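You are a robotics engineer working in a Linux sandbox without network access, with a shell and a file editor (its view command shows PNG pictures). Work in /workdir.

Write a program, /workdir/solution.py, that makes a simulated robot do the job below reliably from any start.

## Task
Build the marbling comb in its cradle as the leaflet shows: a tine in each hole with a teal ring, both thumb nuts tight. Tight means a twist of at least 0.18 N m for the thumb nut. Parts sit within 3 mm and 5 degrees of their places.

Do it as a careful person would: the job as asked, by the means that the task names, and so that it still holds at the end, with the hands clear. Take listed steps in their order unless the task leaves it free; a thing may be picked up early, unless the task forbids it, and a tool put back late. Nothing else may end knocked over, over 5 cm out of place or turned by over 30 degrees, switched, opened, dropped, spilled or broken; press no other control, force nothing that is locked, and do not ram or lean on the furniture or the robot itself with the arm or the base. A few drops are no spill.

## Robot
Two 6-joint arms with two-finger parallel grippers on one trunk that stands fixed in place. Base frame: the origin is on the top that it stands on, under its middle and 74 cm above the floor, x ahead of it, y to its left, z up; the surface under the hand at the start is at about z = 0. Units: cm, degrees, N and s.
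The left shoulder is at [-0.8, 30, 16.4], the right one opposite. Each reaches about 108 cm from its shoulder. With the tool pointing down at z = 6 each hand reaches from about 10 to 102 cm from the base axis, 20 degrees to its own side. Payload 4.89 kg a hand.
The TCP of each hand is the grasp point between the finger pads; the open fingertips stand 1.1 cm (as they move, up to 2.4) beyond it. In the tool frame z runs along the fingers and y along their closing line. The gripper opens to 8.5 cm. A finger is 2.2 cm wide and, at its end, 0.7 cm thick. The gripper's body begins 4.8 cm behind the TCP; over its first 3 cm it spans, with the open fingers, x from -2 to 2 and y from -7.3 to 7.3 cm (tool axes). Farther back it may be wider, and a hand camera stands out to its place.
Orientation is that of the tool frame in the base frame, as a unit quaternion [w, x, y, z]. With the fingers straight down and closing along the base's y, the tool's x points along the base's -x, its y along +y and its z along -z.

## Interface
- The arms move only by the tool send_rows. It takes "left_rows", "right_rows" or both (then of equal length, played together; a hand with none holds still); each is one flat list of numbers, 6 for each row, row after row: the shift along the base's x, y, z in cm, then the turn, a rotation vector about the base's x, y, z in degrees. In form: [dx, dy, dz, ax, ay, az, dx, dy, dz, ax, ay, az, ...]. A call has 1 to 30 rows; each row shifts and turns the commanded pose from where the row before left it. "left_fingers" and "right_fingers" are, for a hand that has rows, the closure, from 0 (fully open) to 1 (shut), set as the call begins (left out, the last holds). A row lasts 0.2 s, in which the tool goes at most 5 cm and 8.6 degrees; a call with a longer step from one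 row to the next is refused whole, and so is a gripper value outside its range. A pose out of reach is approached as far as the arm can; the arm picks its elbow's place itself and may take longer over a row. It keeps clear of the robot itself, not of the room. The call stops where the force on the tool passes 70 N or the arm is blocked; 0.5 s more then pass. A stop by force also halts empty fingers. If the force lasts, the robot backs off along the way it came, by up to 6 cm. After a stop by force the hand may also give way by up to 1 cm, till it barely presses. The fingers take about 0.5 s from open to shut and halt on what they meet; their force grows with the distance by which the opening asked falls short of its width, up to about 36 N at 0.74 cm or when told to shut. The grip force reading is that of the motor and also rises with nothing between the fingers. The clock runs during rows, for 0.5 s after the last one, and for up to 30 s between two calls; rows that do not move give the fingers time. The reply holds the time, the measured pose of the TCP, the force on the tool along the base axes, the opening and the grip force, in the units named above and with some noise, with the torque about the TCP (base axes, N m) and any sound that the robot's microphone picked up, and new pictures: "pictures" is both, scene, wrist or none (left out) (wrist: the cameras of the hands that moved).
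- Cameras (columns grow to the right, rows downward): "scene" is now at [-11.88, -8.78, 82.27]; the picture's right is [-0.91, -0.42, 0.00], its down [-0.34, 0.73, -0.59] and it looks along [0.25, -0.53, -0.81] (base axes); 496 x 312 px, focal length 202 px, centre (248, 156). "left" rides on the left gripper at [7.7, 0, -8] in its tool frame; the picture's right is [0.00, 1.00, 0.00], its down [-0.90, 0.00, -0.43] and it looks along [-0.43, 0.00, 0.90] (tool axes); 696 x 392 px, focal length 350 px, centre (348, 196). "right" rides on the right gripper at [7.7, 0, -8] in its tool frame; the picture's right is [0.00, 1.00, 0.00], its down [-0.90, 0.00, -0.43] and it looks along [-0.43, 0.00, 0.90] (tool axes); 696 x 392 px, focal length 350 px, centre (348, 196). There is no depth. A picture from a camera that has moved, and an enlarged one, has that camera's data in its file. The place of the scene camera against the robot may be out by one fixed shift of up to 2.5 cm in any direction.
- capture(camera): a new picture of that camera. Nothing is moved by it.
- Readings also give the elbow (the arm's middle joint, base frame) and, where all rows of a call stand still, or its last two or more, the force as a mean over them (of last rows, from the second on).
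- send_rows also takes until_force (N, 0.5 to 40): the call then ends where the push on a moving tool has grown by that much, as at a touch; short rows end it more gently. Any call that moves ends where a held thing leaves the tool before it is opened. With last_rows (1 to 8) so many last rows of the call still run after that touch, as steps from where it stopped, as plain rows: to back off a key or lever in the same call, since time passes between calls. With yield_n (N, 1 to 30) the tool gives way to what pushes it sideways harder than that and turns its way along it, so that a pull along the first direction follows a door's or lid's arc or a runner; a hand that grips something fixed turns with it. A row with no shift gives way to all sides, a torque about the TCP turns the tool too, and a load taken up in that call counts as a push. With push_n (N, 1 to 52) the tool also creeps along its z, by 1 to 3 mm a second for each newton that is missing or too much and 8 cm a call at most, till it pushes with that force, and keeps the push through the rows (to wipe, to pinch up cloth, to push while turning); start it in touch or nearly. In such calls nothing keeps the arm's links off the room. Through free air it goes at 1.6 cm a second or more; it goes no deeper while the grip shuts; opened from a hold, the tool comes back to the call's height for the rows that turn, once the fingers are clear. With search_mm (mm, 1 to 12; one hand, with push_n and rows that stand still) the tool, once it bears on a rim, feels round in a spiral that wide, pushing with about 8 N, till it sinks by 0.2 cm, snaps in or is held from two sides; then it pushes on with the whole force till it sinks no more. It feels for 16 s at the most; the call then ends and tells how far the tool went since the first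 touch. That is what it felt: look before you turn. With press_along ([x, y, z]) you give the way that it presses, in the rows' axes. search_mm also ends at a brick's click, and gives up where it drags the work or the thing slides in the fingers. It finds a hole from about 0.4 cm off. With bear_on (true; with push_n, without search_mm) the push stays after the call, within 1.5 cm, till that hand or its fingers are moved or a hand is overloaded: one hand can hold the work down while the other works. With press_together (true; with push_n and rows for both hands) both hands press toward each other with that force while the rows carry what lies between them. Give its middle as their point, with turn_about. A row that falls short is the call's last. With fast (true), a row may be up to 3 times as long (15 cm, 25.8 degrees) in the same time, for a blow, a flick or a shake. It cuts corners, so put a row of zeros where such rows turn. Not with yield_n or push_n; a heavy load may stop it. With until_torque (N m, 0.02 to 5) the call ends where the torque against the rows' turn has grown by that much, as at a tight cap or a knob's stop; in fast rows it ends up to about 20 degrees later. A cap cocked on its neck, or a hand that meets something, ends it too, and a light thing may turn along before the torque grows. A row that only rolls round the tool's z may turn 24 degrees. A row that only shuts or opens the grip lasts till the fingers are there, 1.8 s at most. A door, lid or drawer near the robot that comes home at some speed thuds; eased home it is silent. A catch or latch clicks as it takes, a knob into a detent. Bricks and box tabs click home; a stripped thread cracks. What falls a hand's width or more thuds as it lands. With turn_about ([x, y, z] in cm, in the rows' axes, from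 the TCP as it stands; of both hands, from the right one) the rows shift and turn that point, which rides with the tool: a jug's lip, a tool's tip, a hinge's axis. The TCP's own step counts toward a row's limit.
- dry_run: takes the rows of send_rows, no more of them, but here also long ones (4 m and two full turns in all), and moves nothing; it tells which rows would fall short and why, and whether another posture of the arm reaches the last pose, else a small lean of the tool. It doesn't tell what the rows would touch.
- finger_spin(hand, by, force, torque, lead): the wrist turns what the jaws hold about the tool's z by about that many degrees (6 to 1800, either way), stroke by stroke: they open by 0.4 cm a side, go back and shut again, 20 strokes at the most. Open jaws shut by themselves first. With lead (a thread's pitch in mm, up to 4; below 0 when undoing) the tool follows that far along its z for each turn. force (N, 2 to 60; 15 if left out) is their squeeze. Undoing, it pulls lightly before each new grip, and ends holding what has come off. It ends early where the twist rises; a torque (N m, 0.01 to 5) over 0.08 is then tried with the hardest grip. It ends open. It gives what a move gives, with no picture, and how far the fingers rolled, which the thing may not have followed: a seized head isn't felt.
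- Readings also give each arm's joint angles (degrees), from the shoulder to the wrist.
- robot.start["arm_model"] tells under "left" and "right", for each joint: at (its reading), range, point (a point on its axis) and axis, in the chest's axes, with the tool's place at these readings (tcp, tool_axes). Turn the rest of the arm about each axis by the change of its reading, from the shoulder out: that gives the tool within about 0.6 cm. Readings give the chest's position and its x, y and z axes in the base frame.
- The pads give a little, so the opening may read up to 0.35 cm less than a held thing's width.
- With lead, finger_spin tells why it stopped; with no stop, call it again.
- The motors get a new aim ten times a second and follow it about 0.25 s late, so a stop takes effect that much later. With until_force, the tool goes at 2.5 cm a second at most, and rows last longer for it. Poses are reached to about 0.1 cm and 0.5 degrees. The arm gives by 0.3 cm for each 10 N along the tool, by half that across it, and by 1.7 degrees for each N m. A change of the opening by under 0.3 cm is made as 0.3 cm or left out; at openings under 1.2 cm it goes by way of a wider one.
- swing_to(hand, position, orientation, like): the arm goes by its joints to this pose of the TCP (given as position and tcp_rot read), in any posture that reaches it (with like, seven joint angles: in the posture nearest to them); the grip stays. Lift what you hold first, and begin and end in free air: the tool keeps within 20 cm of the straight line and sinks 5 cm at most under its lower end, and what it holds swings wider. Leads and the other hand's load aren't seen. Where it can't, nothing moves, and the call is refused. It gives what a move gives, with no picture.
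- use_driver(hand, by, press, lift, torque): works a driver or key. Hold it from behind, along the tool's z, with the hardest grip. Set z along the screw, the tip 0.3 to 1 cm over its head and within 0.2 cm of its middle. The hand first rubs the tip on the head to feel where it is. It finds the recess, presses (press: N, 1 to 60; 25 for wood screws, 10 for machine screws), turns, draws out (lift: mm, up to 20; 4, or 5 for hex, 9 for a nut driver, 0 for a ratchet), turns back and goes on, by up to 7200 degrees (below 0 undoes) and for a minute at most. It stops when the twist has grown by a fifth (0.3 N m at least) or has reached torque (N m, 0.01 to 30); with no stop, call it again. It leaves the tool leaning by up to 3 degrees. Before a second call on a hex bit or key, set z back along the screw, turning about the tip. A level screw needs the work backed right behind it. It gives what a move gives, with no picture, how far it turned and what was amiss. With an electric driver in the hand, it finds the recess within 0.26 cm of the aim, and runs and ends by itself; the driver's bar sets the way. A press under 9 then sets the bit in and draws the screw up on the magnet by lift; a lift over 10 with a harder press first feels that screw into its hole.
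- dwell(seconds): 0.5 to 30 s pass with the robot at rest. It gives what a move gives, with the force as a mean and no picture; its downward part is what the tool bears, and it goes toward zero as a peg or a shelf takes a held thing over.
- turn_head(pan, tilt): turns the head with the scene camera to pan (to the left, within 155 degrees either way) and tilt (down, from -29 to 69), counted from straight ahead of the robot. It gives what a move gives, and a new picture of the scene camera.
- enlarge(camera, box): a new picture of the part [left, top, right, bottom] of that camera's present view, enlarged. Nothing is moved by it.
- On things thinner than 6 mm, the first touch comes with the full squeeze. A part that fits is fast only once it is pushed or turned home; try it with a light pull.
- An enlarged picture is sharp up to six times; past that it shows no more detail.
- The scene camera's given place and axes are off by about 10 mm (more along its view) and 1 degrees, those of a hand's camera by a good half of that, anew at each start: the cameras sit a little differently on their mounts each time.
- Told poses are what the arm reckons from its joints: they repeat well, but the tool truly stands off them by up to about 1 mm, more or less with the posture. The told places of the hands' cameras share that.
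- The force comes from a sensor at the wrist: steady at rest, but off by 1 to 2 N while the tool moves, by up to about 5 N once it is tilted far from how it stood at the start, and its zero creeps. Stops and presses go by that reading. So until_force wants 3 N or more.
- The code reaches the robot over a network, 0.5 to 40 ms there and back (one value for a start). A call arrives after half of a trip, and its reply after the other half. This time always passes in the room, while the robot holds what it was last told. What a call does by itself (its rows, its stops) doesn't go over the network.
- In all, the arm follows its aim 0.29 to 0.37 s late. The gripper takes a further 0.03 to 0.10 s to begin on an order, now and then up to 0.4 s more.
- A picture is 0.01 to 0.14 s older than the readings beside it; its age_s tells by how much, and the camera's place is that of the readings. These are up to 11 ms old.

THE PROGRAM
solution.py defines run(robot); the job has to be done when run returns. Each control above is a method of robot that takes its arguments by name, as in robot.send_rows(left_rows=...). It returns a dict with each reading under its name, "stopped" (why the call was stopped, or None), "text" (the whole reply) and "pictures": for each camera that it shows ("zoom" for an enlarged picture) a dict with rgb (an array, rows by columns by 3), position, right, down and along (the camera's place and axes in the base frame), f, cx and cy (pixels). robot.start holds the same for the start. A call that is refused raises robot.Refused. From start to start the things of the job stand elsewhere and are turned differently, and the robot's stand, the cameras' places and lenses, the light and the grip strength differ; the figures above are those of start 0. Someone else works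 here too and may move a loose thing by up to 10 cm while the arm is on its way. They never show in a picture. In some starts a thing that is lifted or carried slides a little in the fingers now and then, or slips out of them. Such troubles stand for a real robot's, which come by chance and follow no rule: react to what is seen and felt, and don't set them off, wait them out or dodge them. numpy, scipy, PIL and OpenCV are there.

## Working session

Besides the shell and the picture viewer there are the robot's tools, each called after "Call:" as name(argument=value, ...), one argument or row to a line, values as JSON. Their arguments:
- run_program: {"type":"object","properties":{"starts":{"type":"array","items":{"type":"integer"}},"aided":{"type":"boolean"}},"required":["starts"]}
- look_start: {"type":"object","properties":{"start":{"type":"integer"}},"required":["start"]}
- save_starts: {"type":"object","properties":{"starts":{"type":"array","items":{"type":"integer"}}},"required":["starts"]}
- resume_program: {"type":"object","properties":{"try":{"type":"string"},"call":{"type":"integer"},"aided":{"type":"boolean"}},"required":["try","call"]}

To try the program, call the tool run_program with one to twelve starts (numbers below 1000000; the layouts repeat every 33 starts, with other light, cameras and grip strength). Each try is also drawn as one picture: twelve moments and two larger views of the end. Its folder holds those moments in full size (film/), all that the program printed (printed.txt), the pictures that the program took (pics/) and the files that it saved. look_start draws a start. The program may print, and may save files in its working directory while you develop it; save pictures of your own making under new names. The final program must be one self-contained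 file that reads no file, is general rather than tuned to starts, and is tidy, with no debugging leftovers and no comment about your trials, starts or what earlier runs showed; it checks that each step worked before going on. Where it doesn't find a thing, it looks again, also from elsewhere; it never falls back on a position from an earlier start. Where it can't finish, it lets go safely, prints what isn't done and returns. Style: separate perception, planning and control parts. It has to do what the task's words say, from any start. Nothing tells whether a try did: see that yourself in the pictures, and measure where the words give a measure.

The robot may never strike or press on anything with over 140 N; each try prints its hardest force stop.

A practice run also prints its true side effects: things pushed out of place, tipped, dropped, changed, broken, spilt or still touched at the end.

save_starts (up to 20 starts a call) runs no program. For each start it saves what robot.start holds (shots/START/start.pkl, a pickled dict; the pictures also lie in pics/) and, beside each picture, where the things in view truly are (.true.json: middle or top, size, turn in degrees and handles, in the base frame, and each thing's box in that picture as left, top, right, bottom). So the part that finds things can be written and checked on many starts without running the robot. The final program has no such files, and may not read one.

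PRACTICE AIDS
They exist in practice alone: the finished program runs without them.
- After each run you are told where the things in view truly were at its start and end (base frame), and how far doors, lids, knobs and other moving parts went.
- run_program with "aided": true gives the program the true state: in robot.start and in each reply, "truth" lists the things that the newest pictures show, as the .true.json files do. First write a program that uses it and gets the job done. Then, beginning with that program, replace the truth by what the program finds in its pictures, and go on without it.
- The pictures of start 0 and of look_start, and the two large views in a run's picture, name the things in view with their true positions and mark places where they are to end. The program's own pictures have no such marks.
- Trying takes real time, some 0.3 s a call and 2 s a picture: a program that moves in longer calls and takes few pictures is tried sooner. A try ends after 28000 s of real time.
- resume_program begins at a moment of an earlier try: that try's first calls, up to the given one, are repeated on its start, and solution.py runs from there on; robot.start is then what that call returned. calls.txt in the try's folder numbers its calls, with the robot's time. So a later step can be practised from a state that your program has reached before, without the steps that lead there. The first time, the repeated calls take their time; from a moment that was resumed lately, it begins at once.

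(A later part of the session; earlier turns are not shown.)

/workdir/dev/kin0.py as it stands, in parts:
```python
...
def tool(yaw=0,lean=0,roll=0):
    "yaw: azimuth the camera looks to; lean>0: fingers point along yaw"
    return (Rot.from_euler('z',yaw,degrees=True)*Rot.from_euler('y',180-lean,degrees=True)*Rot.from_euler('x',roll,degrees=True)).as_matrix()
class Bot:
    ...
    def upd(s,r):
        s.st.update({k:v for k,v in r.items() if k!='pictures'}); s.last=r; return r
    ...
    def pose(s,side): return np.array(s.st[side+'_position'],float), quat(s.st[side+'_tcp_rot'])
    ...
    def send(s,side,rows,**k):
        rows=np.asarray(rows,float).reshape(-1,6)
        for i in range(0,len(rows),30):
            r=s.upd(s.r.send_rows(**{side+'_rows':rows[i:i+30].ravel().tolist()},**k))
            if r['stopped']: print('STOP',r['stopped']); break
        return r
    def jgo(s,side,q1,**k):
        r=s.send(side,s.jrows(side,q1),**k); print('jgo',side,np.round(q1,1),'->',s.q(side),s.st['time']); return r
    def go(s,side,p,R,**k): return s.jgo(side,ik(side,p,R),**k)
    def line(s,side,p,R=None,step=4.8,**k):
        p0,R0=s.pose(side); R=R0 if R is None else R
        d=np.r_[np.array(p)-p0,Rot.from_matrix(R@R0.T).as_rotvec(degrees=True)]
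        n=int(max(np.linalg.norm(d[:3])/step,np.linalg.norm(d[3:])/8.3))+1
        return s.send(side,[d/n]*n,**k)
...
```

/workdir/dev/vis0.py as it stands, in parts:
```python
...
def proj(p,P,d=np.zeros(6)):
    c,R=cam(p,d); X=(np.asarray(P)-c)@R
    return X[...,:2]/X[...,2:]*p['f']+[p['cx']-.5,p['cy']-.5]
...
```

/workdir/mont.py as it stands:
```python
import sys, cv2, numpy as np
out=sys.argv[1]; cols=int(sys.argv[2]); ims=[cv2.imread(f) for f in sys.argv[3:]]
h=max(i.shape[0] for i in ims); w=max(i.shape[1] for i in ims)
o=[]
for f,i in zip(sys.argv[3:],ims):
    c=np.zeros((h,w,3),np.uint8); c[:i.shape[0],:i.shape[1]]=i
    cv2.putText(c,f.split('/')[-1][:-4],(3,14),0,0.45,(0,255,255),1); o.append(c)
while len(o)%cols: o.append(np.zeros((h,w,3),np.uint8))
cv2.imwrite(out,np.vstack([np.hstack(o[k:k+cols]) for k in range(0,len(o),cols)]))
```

```bash
cd /workdir; cat > dev/xb.py <<'EOF'
import sys,time; sys.path.insert(0,'/workdir/dev')
from kin0 import *
import vis0
np.set_printoptions(suppress=True,linewidth=170,precision=3)
Z6=[0]*6
class XB(Bot):
    def show(s,side,tag=''):
        t=s.st; print(f"{tag:14s} t={t['time']:6.1f} p={t[side+'_position']} F={t[side+'_ft_force']} T={t[side+'_ft_torque']} op={t[side+'_opening']} g={t[side+'_grip_force']}", t.get('stopped') or '')
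    def settle(s,side,sec=.5): return s.upd(s.r.dwell(seconds=sec))
    def grip(s,side,op):
        r=s.send(side,[Z6],**{side+'_fingers':float(np.clip(1-op/8.5,0,1))}); s.show(side,'grip'); return r
    def fine(s,side,p,R=None,n=2,step=4.8):
        s.line(side,p,R,step=step)
        for i in range(n):
            s.settle(side); e=np.array(p)-s.pose(side)[0]
            if abs(e).max()<.03: break
            s.line(side,p,R)
        s.show(side,'fine')
    def pic(s,side,zoom=()):
        pic=s.r.capture(camera=side)['pictures'][side]
        for Z,w in zoom:
            u,v=vis0.proj(pic,np.array(Z,float)); h=w*392/696
            u=np.clip(u,w/2,696-w/2); v=np.clip(v,h/2,392-h/2)
            s.r.enlarge(camera=side,box=[int(u-w/2),int(v-h/2),int(u+w/2),int(v+h/2)])
        return pic
    def down(s,side,dist,f=5,step=.08):
        n=int(np.ceil(dist/step))
        for i in range(0,n,30):
            r=s.upd(s.r.send_rows(**{side+'_rows':[0,0,-step,0,0,0]*min(30,n-i)},until_force=f))
            if r['stopped']: break
        s.show(side,'down'); return r
EOF
cat > solution.py <<'EOF'
import sys; sys.path.insert(0,'/workdir/dev')
from xb import *
def run(robot):
    b=XB(robot); L,R='left','right'
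    b.go(R,[35.1,-75,16],tool(-111)); b.grip(R,5); b.pic(R)
    b.fine(R,[35.1,-75,4.1]); b.grip(R,0); b.pic(R,[([35.1,-75,3],348)])
    b.line(R,[35.1,-75,16]); b.show(R,'lifted'); b.pic(R,[([35.1,-75,14],348)])
    b.go(R,[34,-50,30],tool(-30)); b.go(R,[22,-20,26],tool(0)); b.go(R,[17,-17.5,12],tool(0)); b.pic(R)
    b.fine(R,[17,-17.5,4.8]); b.down(R,1.5); print(b.last['text']); b.grip(R,5); b.line(R,[17,-17.5,16]); b.pic(R)
    b.go(R,[25,-17.5,30],tool(30))
    b.jgo(R,[40,-40,110,70,90,0]); b.jgo(R,[150,-40,110,70,90,0]); b.jgo(R,[150,-15,100,85,90,0])
    b.go(L,[35,-10,30],tool(-59)); b.go(L,[33.7,-33.3,14],tool(-59)); b.grip(L,6); b.pic(L)
    b.fine(L,[33.7,-33.3,2.55]); b.grip(L,0); b.pic(L)
    b.line(L,[33.7,-33.3,12]); b.show(L,'lifted'); b.pic(L)
    b.go(L,[20.55,-41.1,11],tool(-90)); b.fine(L,[20.55,-41.1,9],tool(-90)); b.pic(L,[([20.55,-29,6],200),([20.55,-53,6],174)])
    b.down(L,3); b.pic(L,[([20.55,-29,6],200),([20.55,-53,6],174)])
    b.grip(L,6); b.line(L,[20.55,-41.1,16]); b.pic(L,[([20.55,-41,6],300)])
    b.go(L,[20.55,-32,20],tool(-90)); b.settle(L); b.pic(L,[([20.55,-41,6],300)])
    b.go(L,[23,-41,20],tool(180)); b.settle(L); b.pic(L,[([20.55,-41,6],348)])
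    b.go(L,[32.6,-7.9,20],tool(-127)); b.settle(L); b.pic(L,[([32.6,-7.9,6],174)])
EOF
```

```text
(no output)
```

Call:
run_program(
  starts=[22],
  aided=true,
)

```text
start 22: the program ran to its end; ended at 72 s after 70 calls; force stops 0; side effects: none; picture: runs/008_start22/film.png
truly, at the start (base frame, cm): comb spine middle [33.7, -33.3, 2.4], turned -59.0 degrees; comb tine middle [35.1, -4.8, 3.3], turned -127.0 degrees; comb tine middle [32.6, -7.9, 3.3], turned -127.0 degrees; comb tine middle [30.0, -11.0, 3.3], turned -127.0 degrees; comb handle bar middle [35.1, -75.0, 1.8], turned 69.0 degrees; thumb nut middle [12.6, -9.2, 0.7], turned 84.0 degrees; tine holder middle [32.5, -7.8, 1.4], turned -129.0 degrees; walnut bow tie middle [34.0, 9.5, 0.7], turned 8.0 degrees; comb leaflet middle [56.4, -37.8, 13.3], turned -90.0 degrees; tine holder middle [16.8, -69.5, 1.4], turned -83.0 degrees
truly, at the end (base frame, cm): comb spine middle [20.5, -41.0, 7.2], turned -90.0 degrees; comb tine middle [35.1, -4.8, 3.3], turned -127.0 degrees; comb tine middle [32.6, -7.9, 3.3], turned -127.0 degrees; comb tine middle [30.0, -11.0, 3.3], turned -127.0 degrees; comb handle bar middle [17.0, -17.5, 1.8], turned -180.0 degrees; thumb nut middle [12.6, -9.2, 0.7], turned 84.0 degrees; thumb nut middle [33.6, -51.0, 0.7], turned 31.0 degrees; tine holder middle [32.5, -7.8, 1.4], turned -129.0 degrees; walnut bow tie middle [34.0, 9.5, 0.7], turned 8.0 degrees; walnut bow tie middle [23.0, 9.5, 0.7], turned -6.0 degrees; walnut bow tie middle [17.5, 9.5, 0.7], turned 4.0 degrees; comb leaflet middle [56.4, -37.8, 13.3], turned -90.0 degrees
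17.49, 4.01]
right_tcp_rot: [-0.001, -0.003, 1.0, 0.002]
right_ft_force: [-0.5, -0.2, 0.3]
right_ft_torque: [0.01, -0.16, -0.01]
right_opening: 2.18
right_grip_force: 22.1
right_joint angles: [35.6, -19.0, 0.0, 155.4, 136.4, 89.8, 35.3]
right_elbow: [-5.69, -49.52, 56.58]
right joints allow a turn about the tool's z of: [140.0, -210.0]
chest position: [0.01, 0.01, 16.4]
chest axes: [[1.0, 0.0, 0.0], [0.0, 1.0, 0.0], [0.0, 0.0, 1.0]]
stopped in row 14 (right hand): the force on the tool changed by as much as was asked; the commanded pose now lies on the row's line, as far along as the tool got
grip           t=  25.5 p=[17.04, -17.49, 4.01] F=[0.1, -0.1, 0.0] T=[0.0, 0.02, -0.01] op=5.03 g=0.0 
jgo right [ 26.6 -30.  118.5  88.6  90.   -3.4] -> [ 26.6 -29.8 118.4  88.4  89.9  -2.9] 28.3
jgo right [ 40 -40 110  70  90   0] -> [ 40.6 -40.  110.1  70.3  90.5   0.5] 29.8
jgo right [150 -40 110  70  90   0] -> [149.6 -40.1 110.   69.7  89.7  -0.4] 33.3
jgo right [150 -15 100  85  90   0] -> [150.  -14.6  99.7  84.8  90.1   0. ] 35.0
jgo left [ 47.8  12.2  83.3  95.5  90.  -11.2] -> [ 47.8  12.1  83.3  95.7  90.  -11. ] 37.3
jgo left [ 60.2  46.2  55.1 101.2  90.    1.2] -> [ 60.3  46.5  54.5 100.5  90.2   1.1] 39.3
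grip           t=  40.4 p=[33.68, -33.32, 13.94] F=[0.1, 0.6, 0.3] T=[-0.07, -0.01, 0.01] op=6.03 g=0.1 
fine           t=  45.5 p=[33.66, -33.3, 2.47] F=[0.3, 0.1, 0.3] T=[0.0, 0.05, 0.01] op=6.03 g=0.0 
grip           t=  47.2 p=[33.65, -33.31, 2.48] F=[0.2, 0.0, 0.1] T=[-0.1, -0.07, 0.01] op=4.0 g=21.5 
lifted         t=  48.3 p=[33.76, -33.32, 12.07] F=[-0.2, 0.1, -1.5] T=[-0.01, -0.03, -0.03] op=4.0 g=21.5 
jgo left [ 70.9  54.4  44.4  98.7  90.  -19.1] -> [ 71.   54.4  44.4  98.8  90.  -18.9] 49.8
fine           t=  54.4 p=[20.51, -41.07, 8.95] F=[0.5, 0.4, -0.8] T=[-0.06, 0.07, 0.0] op=4.0 g=21.5 
down           t=  59.3 p=[20.48, -41.02, 7.58] F=[-0.1, 0.7, 0.5] T=[0.17, 0.01, 0.05] op=4.0 g=21.7 stopped in row 21 (left hand): the force on the tool changed by as much as was asked; the commanded pose now lies on the row's line, as far along as the tool got
grip           t=  60.5 p=[20.54, -41.11, 7.61] F=[0.0, 0.1, 0.4] T=[-0.01, -0.02, 0.01] op=6.03 g=0.1 
jgo left [ 68.6  36.9  62.2  99.1  90.  -21.4] -> [ 68.6  36.8  62.4  99.2  90.1 -21.3] 63.0
jgo left [  69.3   54.5   31.    85.5   90.  -110.7] -> [  69.3   54.8   30.1   84.6   90.  -110.9] 67.0
jgo left [ 48.2  11.2  99.5 110.7  90.  -78.8] -> [ 48.3  11.1  99.9 111.2  90.2 -78.7] 70.6
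```

```bash
cd /workdir; head -22 runs/008_start22/printed.txt | cut -c1-200; ls runs/008_start22/pics/*.png | tr '\n' ' '; P=runs/008_start22/pics; python mont.py pics/m.png 3 $(ls $P/*.png | tail -n +4)
```

```text
jgo right [-66.3  -3.5 121.9 118.4  90.   44.7] -> [-66.2  -3.4 121.8 118.4  90.1  44.8] 3.5
grip           t=   4.7 p=[35.13, -75.02, 15.98] F=[0.3, -0.3, 0.1] T=[0.04, 0.04, -0.01] op=5.0 g=0.0 
fine           t=   9.8 p=[35.13, -75.03, 4.0] F=[0.1, -0.1, 0.0] T=[0.02, 0.01, -0.01] op=5.0 g=0.0 
grip           t=  10.9 p=[35.13, -75.03, 4.0] F=[-0.1, 0.0, 0.1] T=[-0.01, 0.03, 0.0] op=2.18 g=22.3 
lifted         t=  12.3 p=[35.05, -74.9, 16.0] F=[0.0, -0.4, -1.4] T=[0.06, -0.01, -0.02] op=2.18 g=21.7 
jgo right [-43.3 -33.2 119.9  86.7  90.  -13.3] -> [-43.6 -33.2 119.8  86.5  89.8 -13.8] 15.0
jgo right [ 24.5 -36.9 127.2  90.3  90.   24.5] -> [ 24.7 -36.9 127.3  90.5  90.4  24.9] 17.3
jgo right [ 35.9 -31.7 146.4 114.6  90.   35.9] -> [ 35.5 -31.9 146.4 114.5  89.6  35.2] 18.9
fine           t=  21.0 p=[17.02, -17.49, 4.81] F=[0.1, -0.1, -0.6] T=[0.01, 0.02, 0.0] op=2.18 g=21.6 
down           t=  24.3 p=[17.04, -17.49, 4.01] F=[-0.5, -0.2, 0.3] T=[0.01, -0.16, -0.01] op=2.18 g=22.1 stopped in row 14 (right hand): the force on the tool changed by as much as was asked; the com
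time: 24.3
left_position: [47.08, -5.92, 28.39]
left_tcp_rot: [0.0, 0.0, 1.0, 0.0]
left_ft_force: [0.0, -0.1, 0.1]
left_ft_torque: [0.02, 0.0, 0.0]
left_opening: 8.51
left_grip_force: 0.0
left_joint angles: [37.1, 17.4, 0.0, 79.0, 96.4, 90.0, 37.1]
left_elbow: [15.68, 33.82, 57.02]
right_position: [17.04, -17.49, 4.01]
right_tcp_rot: [-0.001, -0.003, 1.0, 0.002]
right_ft_force: [-0.5, -0.2, 0.3]
runs/008_start22/pics/000_left.png runs/008_start22/pics/000_right.png runs/008_start22/pics/000_scene.png runs/008_start22/pics/003_right.png runs/008_start22/pics/011_right.png runs/008_start22/pics/012_zoom.png runs/008_start22/pics/015_right.png runs/008_start22/pics/016_zoom.png runs/008_start22/pics/021_right.png runs/008_start22/pics/028_right.png runs/008_start22/pics/039_left.png runs/008_start22/pics/047_left.png runs/008_start22/pics/049_left.png runs/008_start22/pics/057_left.png runs/008_start22/pics/058_zoom.png runs/008_start22/pics/059_zoom.png runs/008_start22/pics/062_left.png runs/008_start22/pics/063_zoom.png runs/008_start22/pics/064_zoom.png runs/008_start22/pics/067_left.png runs/008_start22/pics/068_zoom.png runs/008_start22/pics/071_left.png runs/008_start22/pics/072_zoom.png runs/008_start22/pics/076_left.png runs/008_start22/pics/077_zoom.png runs/008_start22/pics/080_left.png runs/008_start22/pics/081_zoom.png 
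```

View /workdir/pics/m.png

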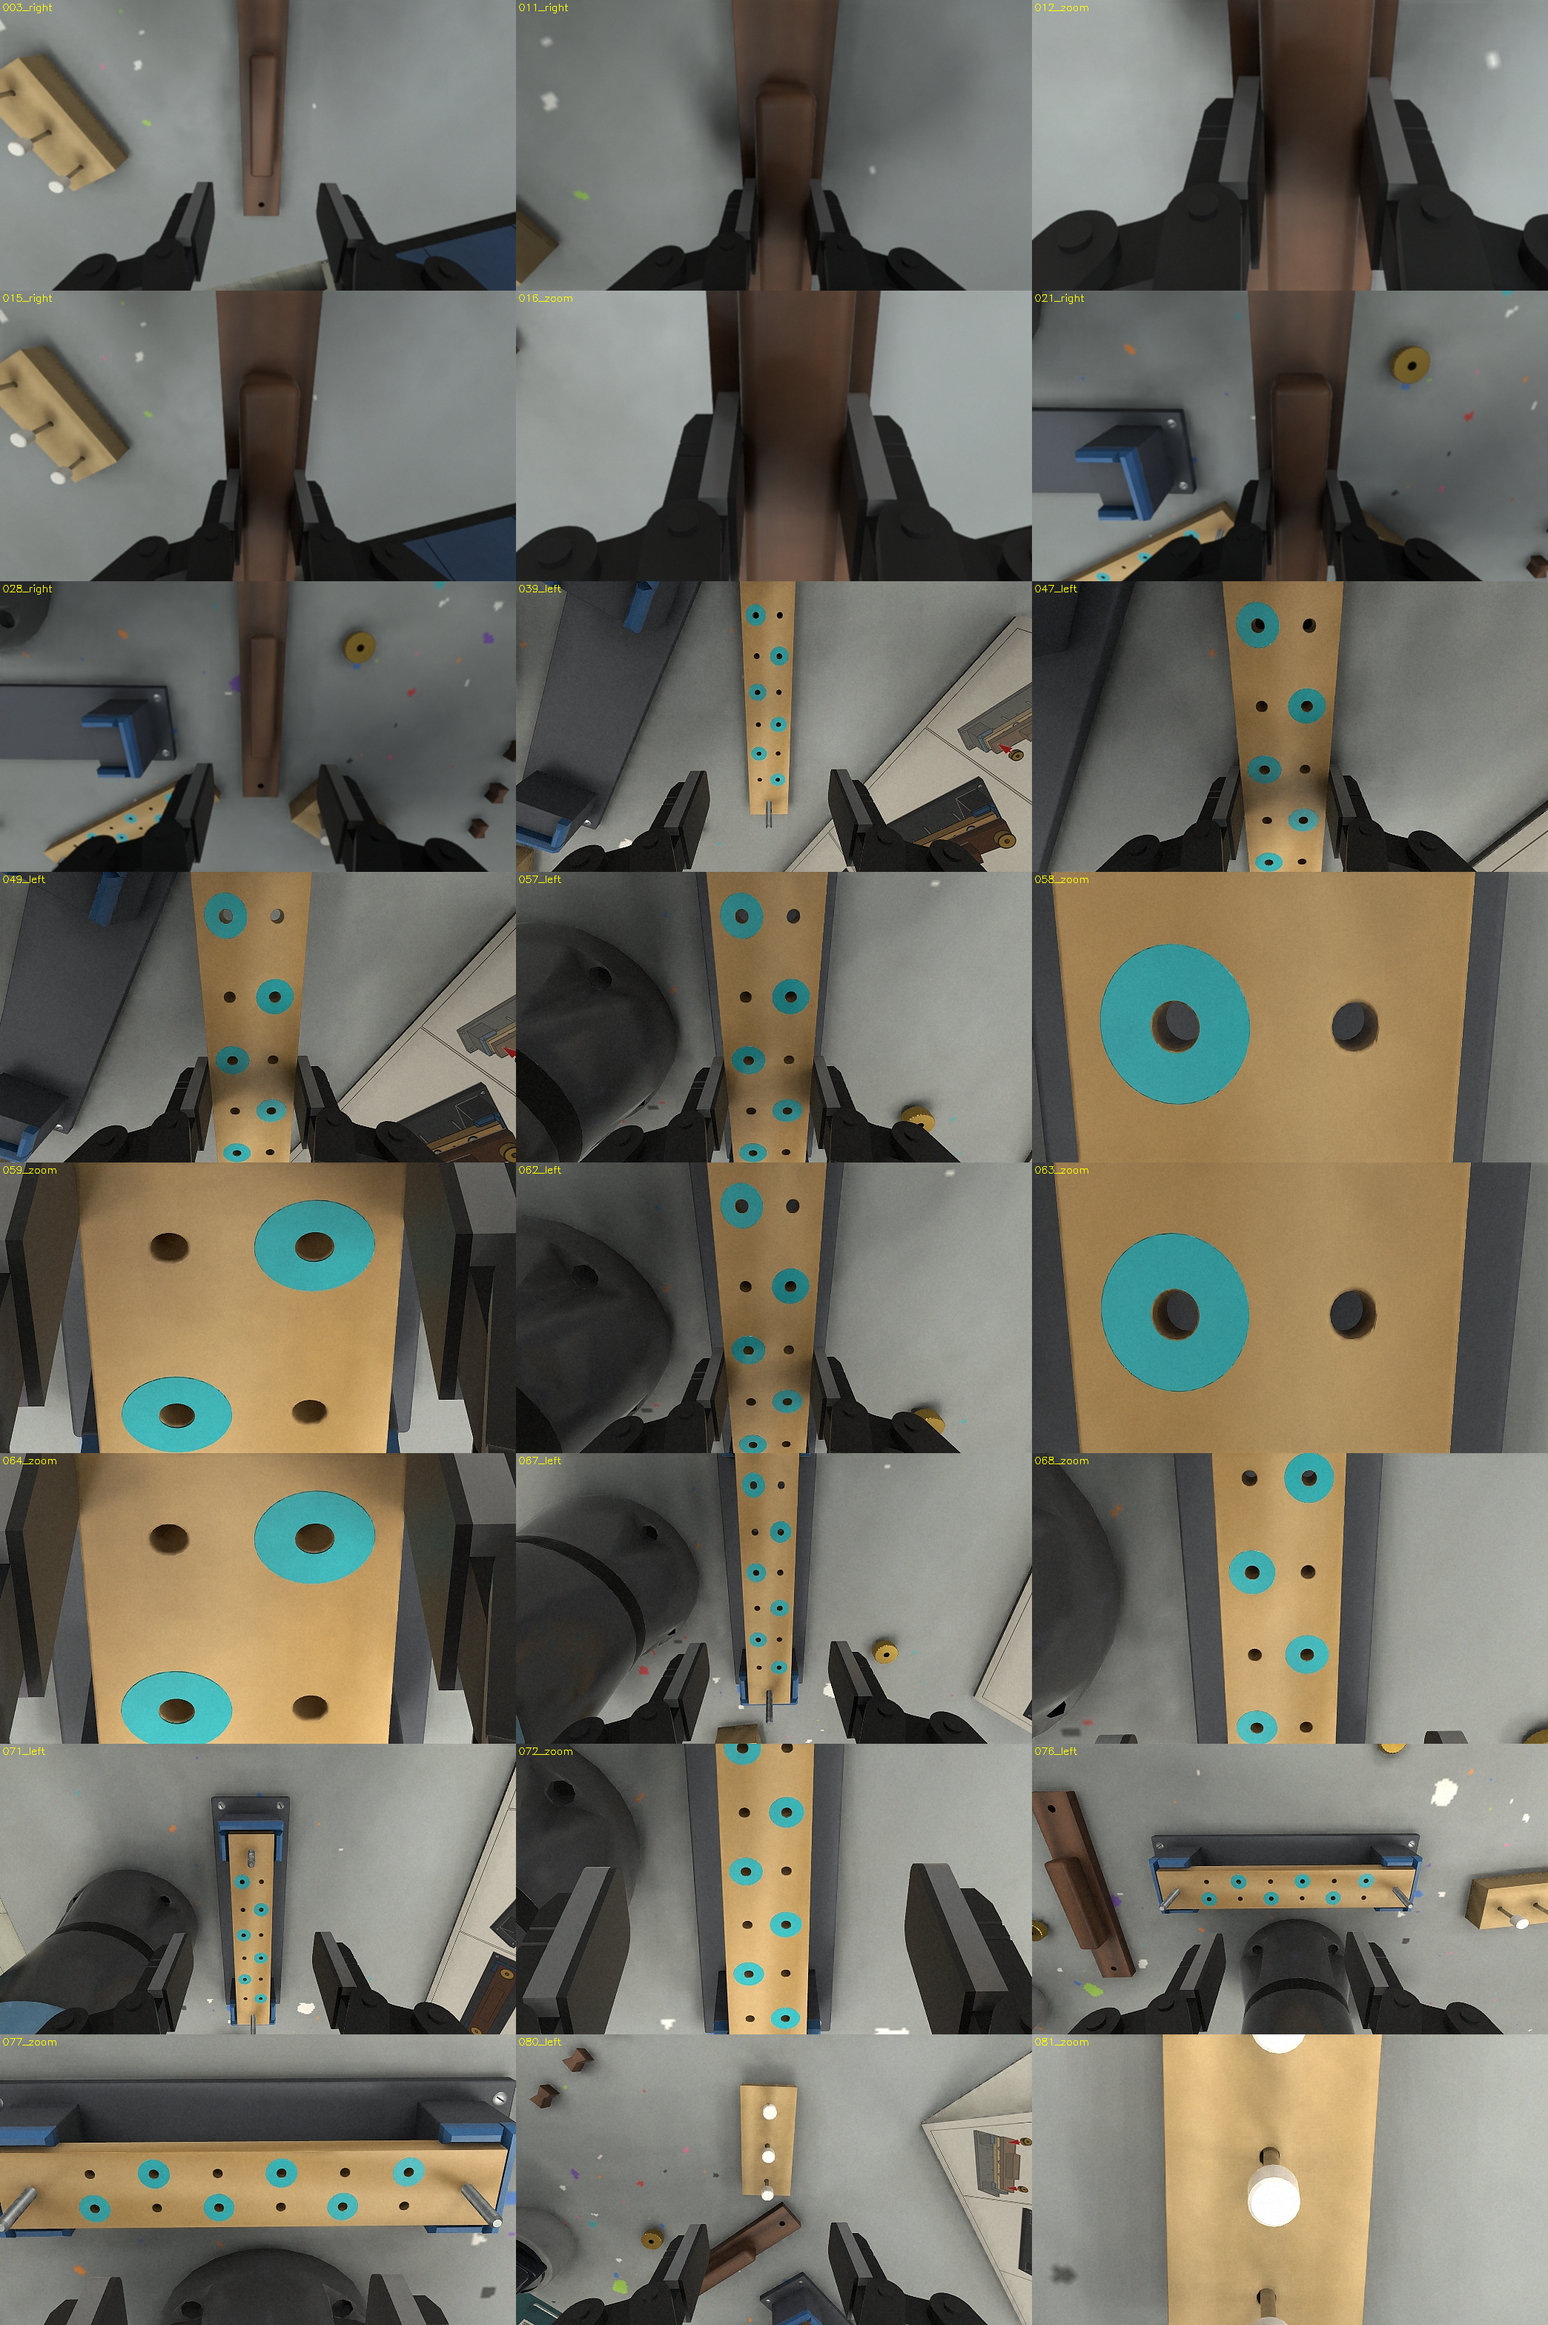

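```bash
cd /workdir; tail -5 runs/008_start22/calls.txt | cut -c1-150; cat > solution.py <<'EOF'
import sys; sys.path.insert(0,'/workdir/dev')
from xb import *
def run(robot):
    b=XB(robot); L,R='left','right'
    print(robot.start.keys())
    b.settle(L)
    T=np.array([32.55,-7.88,0]); 
    b.go(L,T+[0,0,12],tool(-129)); b.grip(L,2.6); b.fine(L,T+[0,0,7.55],tool(-129)); b.pic(L,[(T+[0,0,5],174)])
    b.grip(L,0); b.pic(L,[(T+[0,0,5],174)])
    b.line(L,T+[0,0,9],step=.3); b.show(L,'lift'); b.line(L,T+[0,0,16],step=1); b.show(L,'lift'); b.settle(L); b.pic(L,[(T+[0,0,11],174),(T+[0,0,9],116)])
    H=np.array([20.5+.9,-41+7.5,0])
    b.go(L,[25,-25,22],tool(-90)); b.go(L,H+[0,0,17],tool(-90)); b.fine(L,H+[0,0,14],tool(-90)); b.pic(L,[(H+[0,0,6],174),(H+[0,0,6],116)])
    b.down(L,1.5,f=3,step=.05); b.pic(L,[(H+[0,0,6],116)])
    robot.enlarge(camera='scene',box=[220,130,340,205])
EOF
```

```text
66 68.1 s enlarge
67 70.6 s send_rows
68 71.6 s dwell
69 71.7 s capture
70 71.7 s enlarge
```

Call:
resume_program(
  try="008_start22",
  call=81,
  aided=true,
)

```text
refused: call: 1 to 70 in that try
```

Call:
resume_program(
  try="008_start22",
  call=70,
  aided=true,
)

```text
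start 22: the program ran to its end; ended at 101 s after 33 calls; force stops 0; side effects: comb tine1 is still touched; picture: runs/009_start22/film.png
truly, at the start (base frame, cm): comb spine middle [33.7, -33.3, 2.4], turned -59.0 degrees; comb tine middle [35.1, -4.8, 3.3], turned -127.0 degrees; comb tine middle [32.6, -7.9, 3.3], turned -127.0 degrees; comb tine middle [30.0, -11.0, 3.3], turned -127.0 degrees; comb handle bar middle [35.1, -75.0, 1.8], turned 69.0 degrees; thumb nut middle [12.6, -9.2, 0.7], turned 84.0 degrees; tine holder middle [32.5, -7.8, 1.4], turned -129.0 degrees; walnut bow tie middle [34.0, 9.5, 0.7], turned 8.0 degrees; comb leaflet middle [56.4, -37.8, 13.3], turned -90.0 degrees; tine holder middle [16.8, -69.5, 1.4], turned -83.0 degrees
truly, at the end (base frame, cm): comb spine middle [20.5, -41.0, 7.2], turned -90.0 degrees; comb tine middle [21.4, -33.5, 8.2], turned -88.0 degrees; comb tine middle [30.0, -10.8, 3.3], turned -127.0 degrees; comb handle bar middle [17.0, -17.5, 1.8], turned -180.0 degrees; thumb nut middle [12.6, -9.2, 0.7], turned 84.0 degrees; tine holder middle [32.5, -7.8, 1.4], turned -129.0 degrees; comb leaflet middle [56.4, -37.8, 13.3], turned -90.0 degrees; tine holder middle [16.8, -69.5, 1.4], turned -83.0 degrees
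dict_keys(['stopped', 'text', 'time', 'left_position', 'left_tcp_rot', 'left_ft_force', 'left_ft_torque', 'left_opening', 'left_grip_force', 'left_joint angles', 'left_elbow', 'right_position', 'right_tcp_rot', 'right_ft_force', 'right_ft_torque', 'right_opening', 'right_grip_force', 'right_joint angles', 'right_elbow', 'chest position', 'chest axes', '4.00 times; it has an f, cx and cy of its own', 'truth', 'pictures', 'arm_model'])
jgo left [ 48.3  16.1 106.3 122.4  90.  -80.7] -> [ 48.1  16.1 106.3 122.3  89.7 -80.7] 73.8
grip           t=  74.9 p=[32.58, -7.85, 12.01] F=[0.1, 0.1, 0.8] T=[-0.01, 0.0, 0.01] op=2.63 g=0.1 
fine           t=  79.5 p=[32.62, -7.92, 7.48] F=[0.3, 0.0, 0.7] T=[0.01, 0.05, 0.01] op=2.63 g=0.0 
grip           t=  80.7 p=[32.61, -7.91, 7.48] F=[0.3, 0.3, 0.7] T=[0.01, 0.1, 0.0] op=1.18 g=21.8 
lift           t=  82.6 p=[32.59, -7.86, 8.98] F=[0.0, 0.1, 0.1] T=[0.0, 0.0, -0.03] op=1.18 g=21.5 
lift           t=  84.9 p=[32.46, -7.86, 16.06] F=[0.2, 0.0, 0.2] T=[-0.01, 0.02, -0.02] op=1.18 g=21.7 
jgo left [ 63.1  27.9  73.5 101.4  90.  -26.9] -> [ 63.2  28.   73.2 101.2  90.1 -27.2] 87.8
jgo left [ 68.5  40.2  61.1 101.3  90.  -21.5] -> [ 68.4  40.3  60.9 101.   89.9 -21.5] 89.1
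fine           t=  93.8 p=[21.4, -33.51, 13.93] F=[0.2, 0.1, 0.5] T=[-0.02, 0.03, 0.01] op=1.18 g=21.4 
down           t= 100.6 p=[21.41, -33.51, 12.43] F=[0.0, 0.1, 0.6] T=[0.0, -0.02, 0.02] op=1.18 g=21.8
```

```bash
cd /workdir; P=runs/009_start22/pics; ls $P/*.png | tr '\n' ' '; tail -4 runs/009_start22/calls.txt; python mont.py pics/m.png 3 $(ls $P/*.png | tail -n 13 | head -12)
```

```text
runs/009_start22/pics/082_zoom.png runs/009_start22/pics/093_left.png runs/009_start22/pics/094_zoom.png runs/009_start22/pics/096_left.png runs/009_start22/pics/097_zoom.png runs/009_start22/pics/102_left.png runs/009_start22/pics/103_zoom.png runs/009_start22/pics/104_zoom.png runs/009_start22/pics/113_left.png runs/009_start22/pics/114_zoom.png runs/009_start22/pics/115_zoom.png runs/009_start22/pics/118_left.png runs/009_start22/pics/119_zoom.png runs/009_start22/pics/120_zoom.png 100 100.6 s send_rows
101 100.6 s capture
102 100.6 s enlarge
103 100.7 s enlarge
```

View /workdir/pics/m.png

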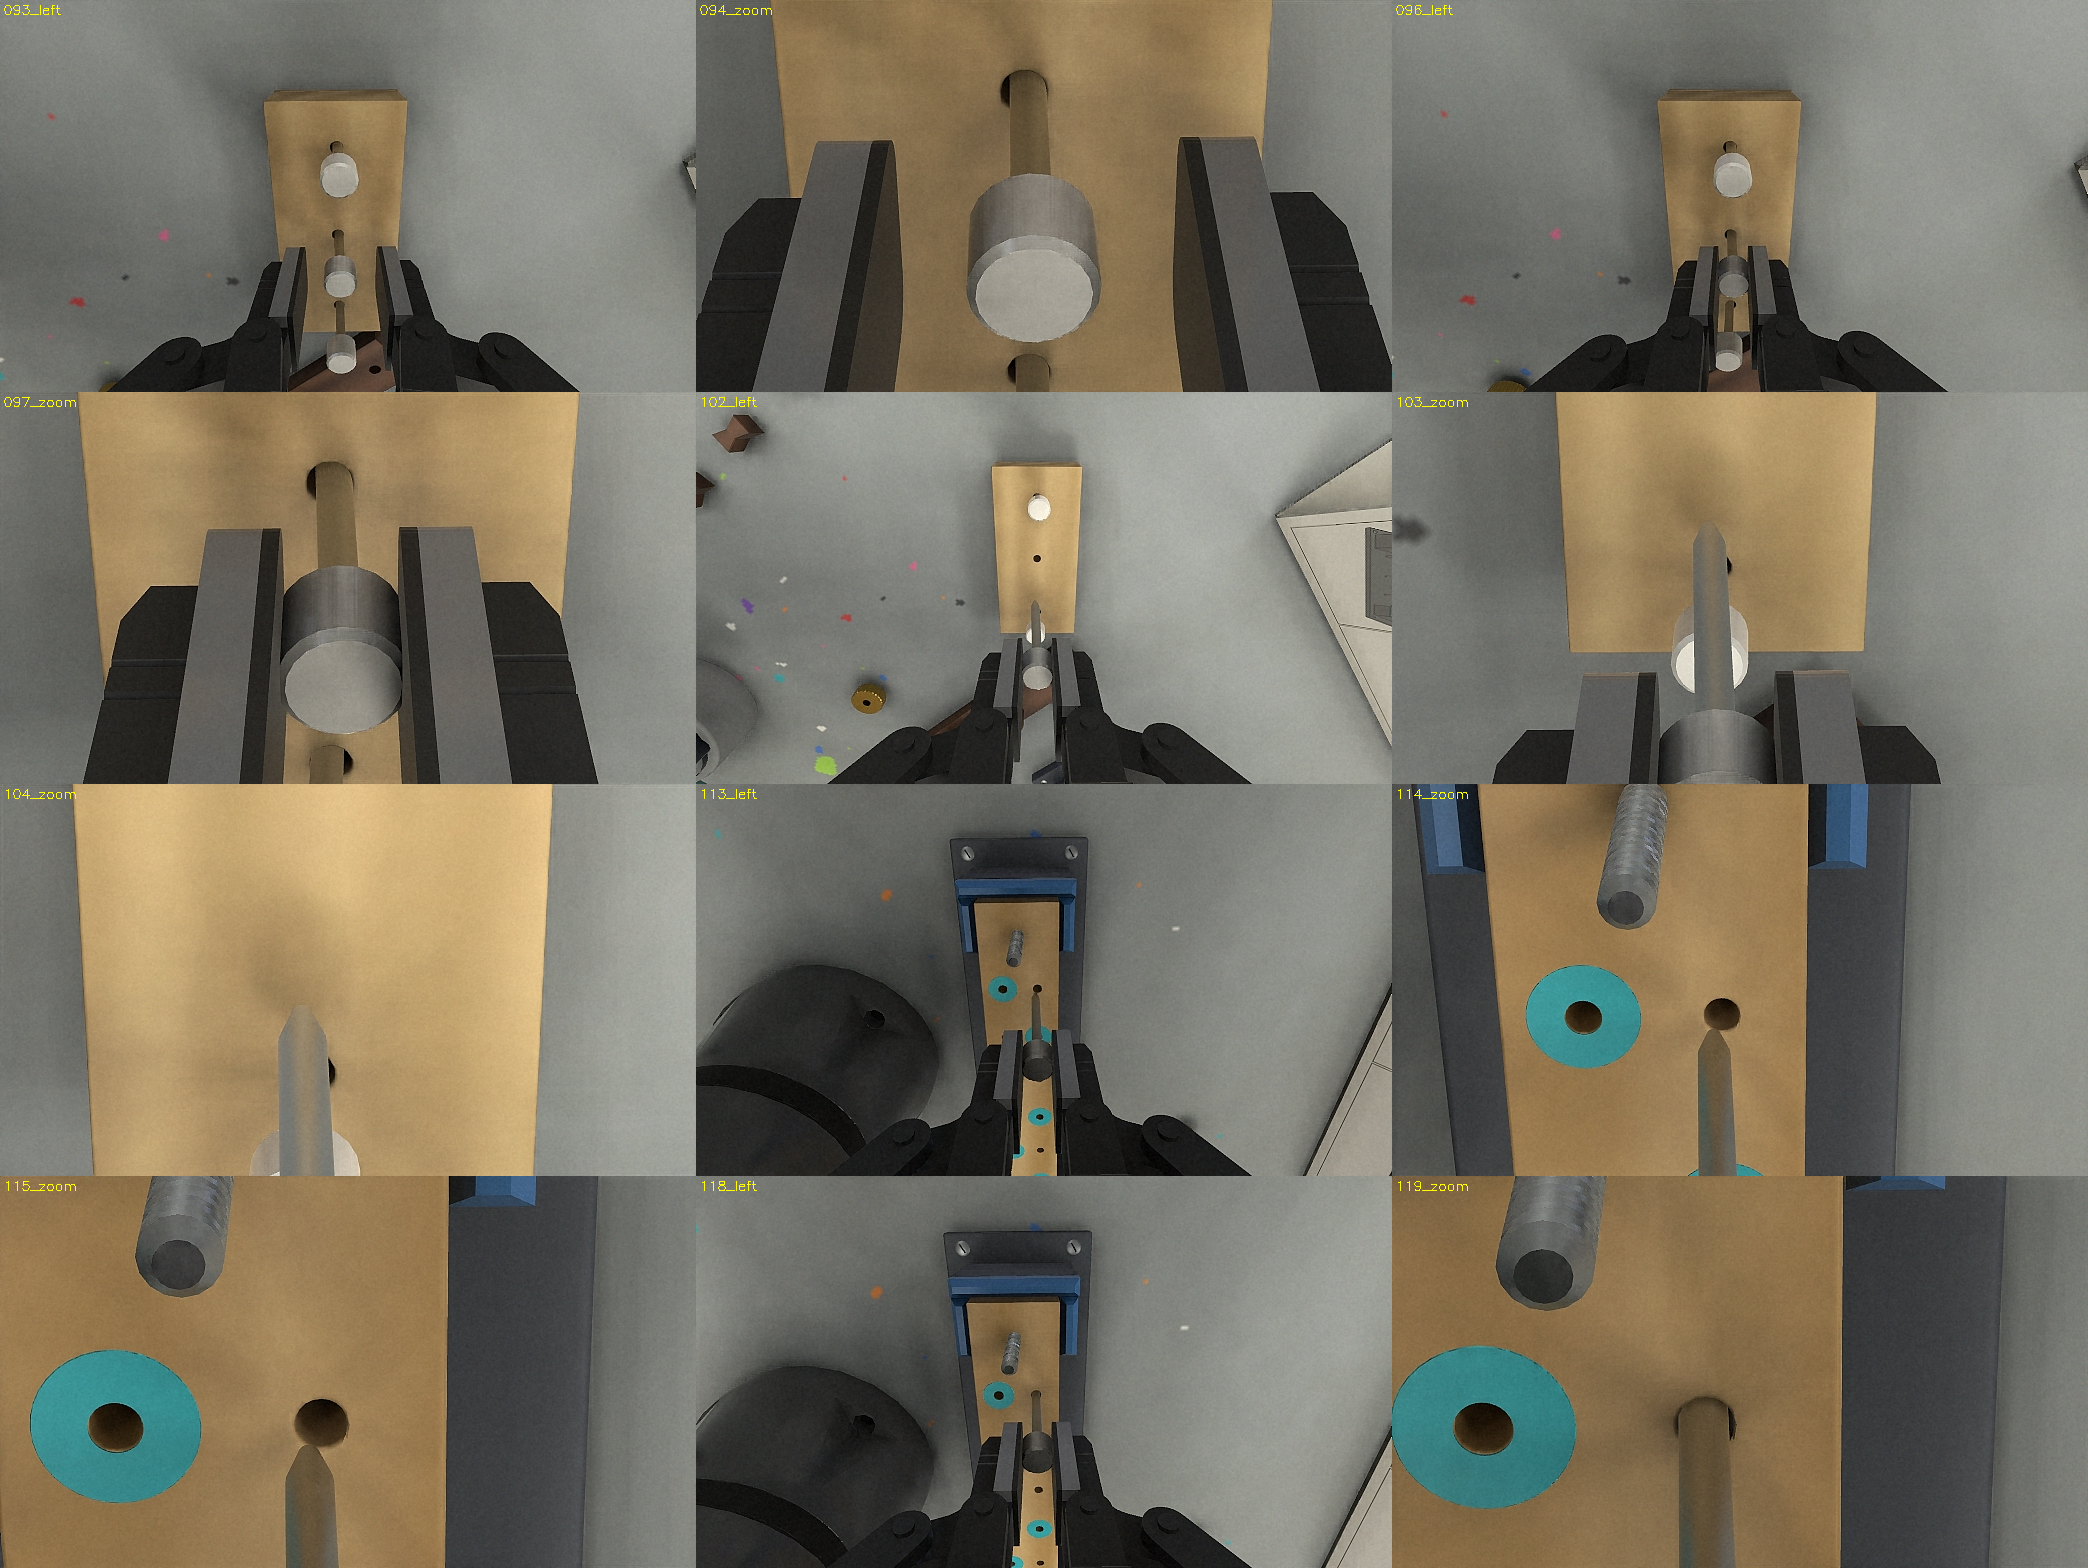

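```bash
cd /workdir; cat > solution.py <<'EOF'
import sys; sys.path.insert(0,'/workdir/dev')
from xb import *
def run(robot):
    b=XB(robot); L,R='left','right'
    b.settle(L)
    H=np.array([20.5-.9,-41+7.5,0])
    b.line(L,[21.4,-33.5,14],step=.5)
    for off in ((0,0),(.15,0),(-.15,0),(0,.15),(0,-.15),(.25,0),(0,.25),(0,-.25),(.4,0)):
        P=H+[off[0],off[1],0]; print('offset',off)
        b.line(L,P+[0,0,14],tool(-90)); b.fine(L,P+[0,0,13.5],tool(-90),n=1)
        r=b.down(L,1.6,f=4,step=.1)
        b.settle(L); b.show(L)
        if off==(.4,0): break
        b.line(L,P+[0,0,14],tool(-90),step=.5)
    b.pic(L,[(H+[0,0,6],116)])
    r=b.upd(robot.send_rows(left_rows=[0]*6*3,push_n=5,search_mm=5)); b.show(L,'search'); print(r['text'][-700:])
    b.pic(L,[(H+[0,0,6],116)])
    b.down(L,5,f=4,step=.2); b.settle(L); b.show(L); b.pic(L,[(H+[0,0,6],174)])
    b.grip(L,2.2); b.line(L,H+[0,0,14]); b.pic(L,[(H+[0,0,6],174)])
EOF
```

```text
(no output)
```

Call:
resume_program(
  try="009_start22",
  call=103,
  aided=true,
)

```text
start 22: the program ran to its end; ended at 202 s after 77 calls; force stops 0; side effects: none; picture: runs/010_start22/film.png
truly, at the start (base frame, cm): comb spine middle [33.7, -33.3, 2.4], turned -59.0 degrees; comb tine middle [35.1, -4.8, 3.3], turned -127.0 degrees; comb tine middle [32.6, -7.9, 3.3], turned -127.0 degrees; comb tine middle [30.0, -11.0, 3.3], turned -127.0 degrees; comb handle bar middle [35.1, -75.0, 1.8], turned 69.0 degrees; thumb nut middle [12.6, -9.2, 0.7], turned 84.0 degrees; tine holder middle [32.5, -7.8, 1.4], turned -129.0 degrees; walnut bow tie middle [34.0, 9.5, 0.7], turned 8.0 degrees; comb leaflet middle [56.4, -37.8, 13.3], turned -90.0 degrees; tine holder middle [16.8, -69.5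, 1.4], turned -83.0 degrees
truly, at the end (base frame, cm): comb spine middle [20.5, -41.0, 7.2], turned -90.0 degrees; comb tine middle [21.3, -35.7, 6.6], turned -101.0 degrees; comb tine middle [30.0, -10.8, 3.3], turned -127.0 degrees; comb handle bar middle [17.0, -17.5, 1.8], turned -180.0 degrees; thumb nut middle [12.6, -9.2, 0.7], turned 84.0 degrees; tine holder middle [32.5, -7.8, 1.4], turned -129.0 degrees; comb leaflet middle [56.4, -37.8, 13.3], turned -90.0 degrees; tine holder middle [16.8, -69.5, 1.4], turned -83.0 degrees
, -0.01, 0.01] op=1.18 g=22.5 
down           t= 161.1 p=[19.65, -33.26, 13.3] F=[0.3, 0.1, 0.8] T=[-0.05, 0.04, 0.0] op=1.18 g=22.3 stopped in row 6 (left hand): the force on the tool changed by as much as was asked; the commanded pose now lies on the row's line, as far along as the tool got
               t= 162.2 p=[19.65, -33.26, 13.3] F=[0.3, 0.3, 0.2] T=[-0.04, 0.05, 0.0] op=1.18 g=22.2 
offset (0, -0.25)
fine           t= 166.9 p=[19.63, -33.8, 13.47] F=[-0.1, 0.0, 0.2] T=[0.01, 0.0, -0.02] op=1.18 g=21.9 
down           t= 170.8 p=[19.65, -33.76, 11.93] F=[0.4, 0.4, 0.7] T=[-0.03, 0.06, 0.01] op=1.18 g=21.9 
               t= 171.8 p=[19.65, -33.76, 11.93] F=[0.4, 0.4, 0.6] T=[-0.05, 0.07, 0.02] op=1.18 g=21.7 
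offset (0.4, 0)
fine           t= 177.1 p=[19.98, -33.51, 13.48] F=[-0.2, 0.4, 0.6] T=[-0.05, -0.04, 0.0] op=1.18 g=21.9 
down           t= 178.8 p=[19.98, -33.55, 13.29] F=[-0.3, 0.1, 0.8] T=[-0.04, -0.06, 0.0] op=1.18 g=21.7 stopped in row 6 (left hand): the force on the tool changed by as much as was asked; the commanded pose now lies on the row's line, as far along as the tool got
               t= 179.9 p=[19.98, -33.55, 13.29] F=[-0.3, 0.2, 0.5] T=[-0.02, -0.04, 0.0] op=1.18 g=21.8 
search         t= 197.2 p=[20.52, -33.52, 12.98] F=[-1.1, 1.6, 7.1] T=[0.0, 0.06, 0.0] op=1.15 g=21.7 
ft_opening: 1.15
left_grip_force: 21.7
left_joint angles: [69.0, 41.4, 0.0, 64.9, 106.3, 89.7, -21.0]
left_elbow: [15.4, 15.49, 48.28]
right_position: [-33.72, -34.55, 36.63]
right_tcp_rot: [-0.001, 0.966, -0.259, 0.001]
right_ft_force: [0.0, -0.1, -0.1]
right_mean force: [0.08, -0.06, 0.04]
right_ft_torque: [0.01, 0.01, 0.0]
right_opening: 5.03
right_grip_force: 0.0
right_joint angles: [150.1, -14.8, 0.0, 99.9, 85.0, 90.1, 0.0]
right_elbow: [15.11, -48.01, 57.49]
left joints allow a turn about the tool's z of: [150.0, -190.0]
the left tool went since the first touch: [0.53, 0.01, -0.29]
chest position: [0.01, 0.01, 16.4]
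chest axes: [[1.0, 0.0, 0.0], [0.0, 1.0, -0.0001], [0.0, 0.0001, 1.0]]
down           t= 198.6 p=[20.45, -33.57, 12.99] F=[0.2, 0.3, 1.2] T=[-0.1, 0.01, -0.01] op=1.15 g=22.2 stopped in row 3 (left hand): the force on the tool changed by as much as was asked; the commanded pose now lies on the row's line, as far along as the tool got
               t= 199.6 p=[20.53, -33.53, 12.97] F=[0.1, 0.1, 0.4] T=[-0.02, 0.02, 0.0] op=1.15 g=21.7 
grip           t= 200.8 p=[20.53, -33.53, 12.96] F=[0.1, 0.2, 0.2] T=[-0.03, 0.0, -0.02] op=2.26 g=0.1
```

```bash
cd /workdir; P=runs/010_start22/pics; head -32 runs/010_start22/printed.txt | cut -c1-150; tail -4 runs/010_start22/calls.txt; python mont.py pics/m.png 4 $(ls $P/*.png | tail -n 8)
```

```text
offset (0, 0)
fine           t= 106.8 p=[19.58, -33.55, 13.5] F=[0.5, 0.1, 0.3] T=[0.01, 0.06, -0.01] op=1.18 g=21.9 
down           t= 110.7 p=[19.59, -33.51, 11.9] F=[0.3, 0.1, 0.6] T=[-0.02, 0.03, 0.02] op=1.18 g=22.1 
               t= 111.7 p=[19.59, -33.51, 11.91] F=[0.2, 0.1, 0.5] T=[-0.01, 0.04, 0.01] op=1.18 g=21.5 
offset (0.15, 0)
fine           t= 117.0 p=[19.73, -33.4, 13.54] F=[0.1, 0.0, 0.8] T=[0.0, 0.0, -0.01] op=1.18 g=21.1 
down           t= 120.8 p=[19.76, -33.45, 11.92] F=[-2.0, -0.3, 1.2] T=[-0.06, 0.17, 0.0] op=1.18 g=21.7 
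               t= 121.9 p=[19.74, -33.45, 11.91] F=[-0.5, -0.2, 0.8] T=[0.02, 0.08, 0.0] op=1.18 g=22.0 
offset (-0.15, 0)
fine           t= 127.2 p=[19.46, -33.44, 13.48] F=[0.4, 0.1, 0.1] T=[-0.03, 0.06, 0.0] op=1.18 g=21.9 
down           t= 128.9 p=[19.43, -33.43, 13.3] F=[0.2, 0.2, 1.1] T=[-0.07, 0.05, -0.01] op=1.18 g=21.6 stopped in row 6 (left hand): the force on the
               t= 129.9 p=[19.43, -33.43, 13.3] F=[0.3, 0.4, 0.8] T=[-0.06, 0.05, -0.02] op=1.18 g=21.7 
offset (0, 0.15)
fine           t= 134.6 p=[19.62, -33.38, 13.56] F=[0.4, -0.2, 0.1] T=[0.02, 0.05, -0.01] op=1.18 g=21.9 
down           t= 136.2 p=[19.63, -33.38, 13.29] F=[0.0, -0.3, 1.1] T=[0.02, 0.0, -0.01] op=1.18 g=21.6 stopped in row 5 (left hand): the force on the
               t= 137.3 p=[19.63, -33.38, 13.29] F=[0.1, 0.0, 0.9] T=[0.01, 0.02, -0.01] op=1.18 g=22.0 
offset (0, -0.15)
fine           t= 141.9 p=[19.65, -33.59, 13.51] F=[0.4, 0.0, 0.3] T=[0.02, 0.06, -0.02] op=1.18 g=21.6 
down           t= 145.8 p=[19.65, -33.6, 11.92] F=[0.1, 0.2, 0.5] T=[-0.02, 0.01, 0.01] op=1.18 g=21.8 
               t= 146.8 p=[19.65, -33.6, 11.93] F=[-0.1, 0.4, 0.8] T=[-0.04, -0.02, 0.01] op=1.18 g=22.1 
offset (0.25, 0)
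fine           t= 152.1 p=[19.84, -33.49, 13.51] F=[0.2, 0.4, -0.2] T=[-0.04, 0.03, -0.01] op=1.18 g=22.1 
down           t= 153.6 p=[19.87, -33.52, 13.29] F=[0.3, 0.1, 1.0] T=[-0.03, 0.02, -0.01] op=1.18 g=21.5 stopped in row 5 (left hand): the force on th
               t= 154.7 p=[19.87, -33.51, 13.29] F=[0.4, 0.0, 0.9] T=[0.0, 0.06, -0.02] op=1.18 g=21.9 
offset (0, 0.25)
fine           t= 159.3 p=[19.65, -33.29, 13.51] F=[0.0, 0.4, 0.1] T=[-0.06, -0.01, 0.01] op=1.18 g=22.5 
down           t= 161.1 p=[19.65, -33.26, 13.3] F=[0.3, 0.1, 0.8] T=[-0.05, 0.04, 0.0] op=1.18 g=22.3 stopped in row 6 (left hand): the force on the t
               t= 162.2 p=[19.65, -33.26, 13.3] F=[0.3, 0.3, 0.2] T=[-0.04, 0.05, 0.0] op=1.18 g=22.2 
offset (0, -0.25)
fine           t= 166.9 p=[19.63, -33.8, 13.47] F=[-0.1, 0.0, 0.2] T=[0.01, 0.0, -0.02] op=1.18 g=21.9 
down           t= 170.8 p=[19.65, -33.76, 11.93] F=[0.4, 0.4, 0.7] T=[-0.03, 0.06, 0.01] op=1.18 g=21.9 
               t= 171.8 p=[19.65, -33.76, 11.93] F=[0.4, 0.4, 0.6] T=[-0.05, 0.07, 0.02] op=1.18 g=21.7 
177 200.8 s send_rows
178 201.6 s send_rows
179 201.7 s capture
180 201.7 s enlarge
```

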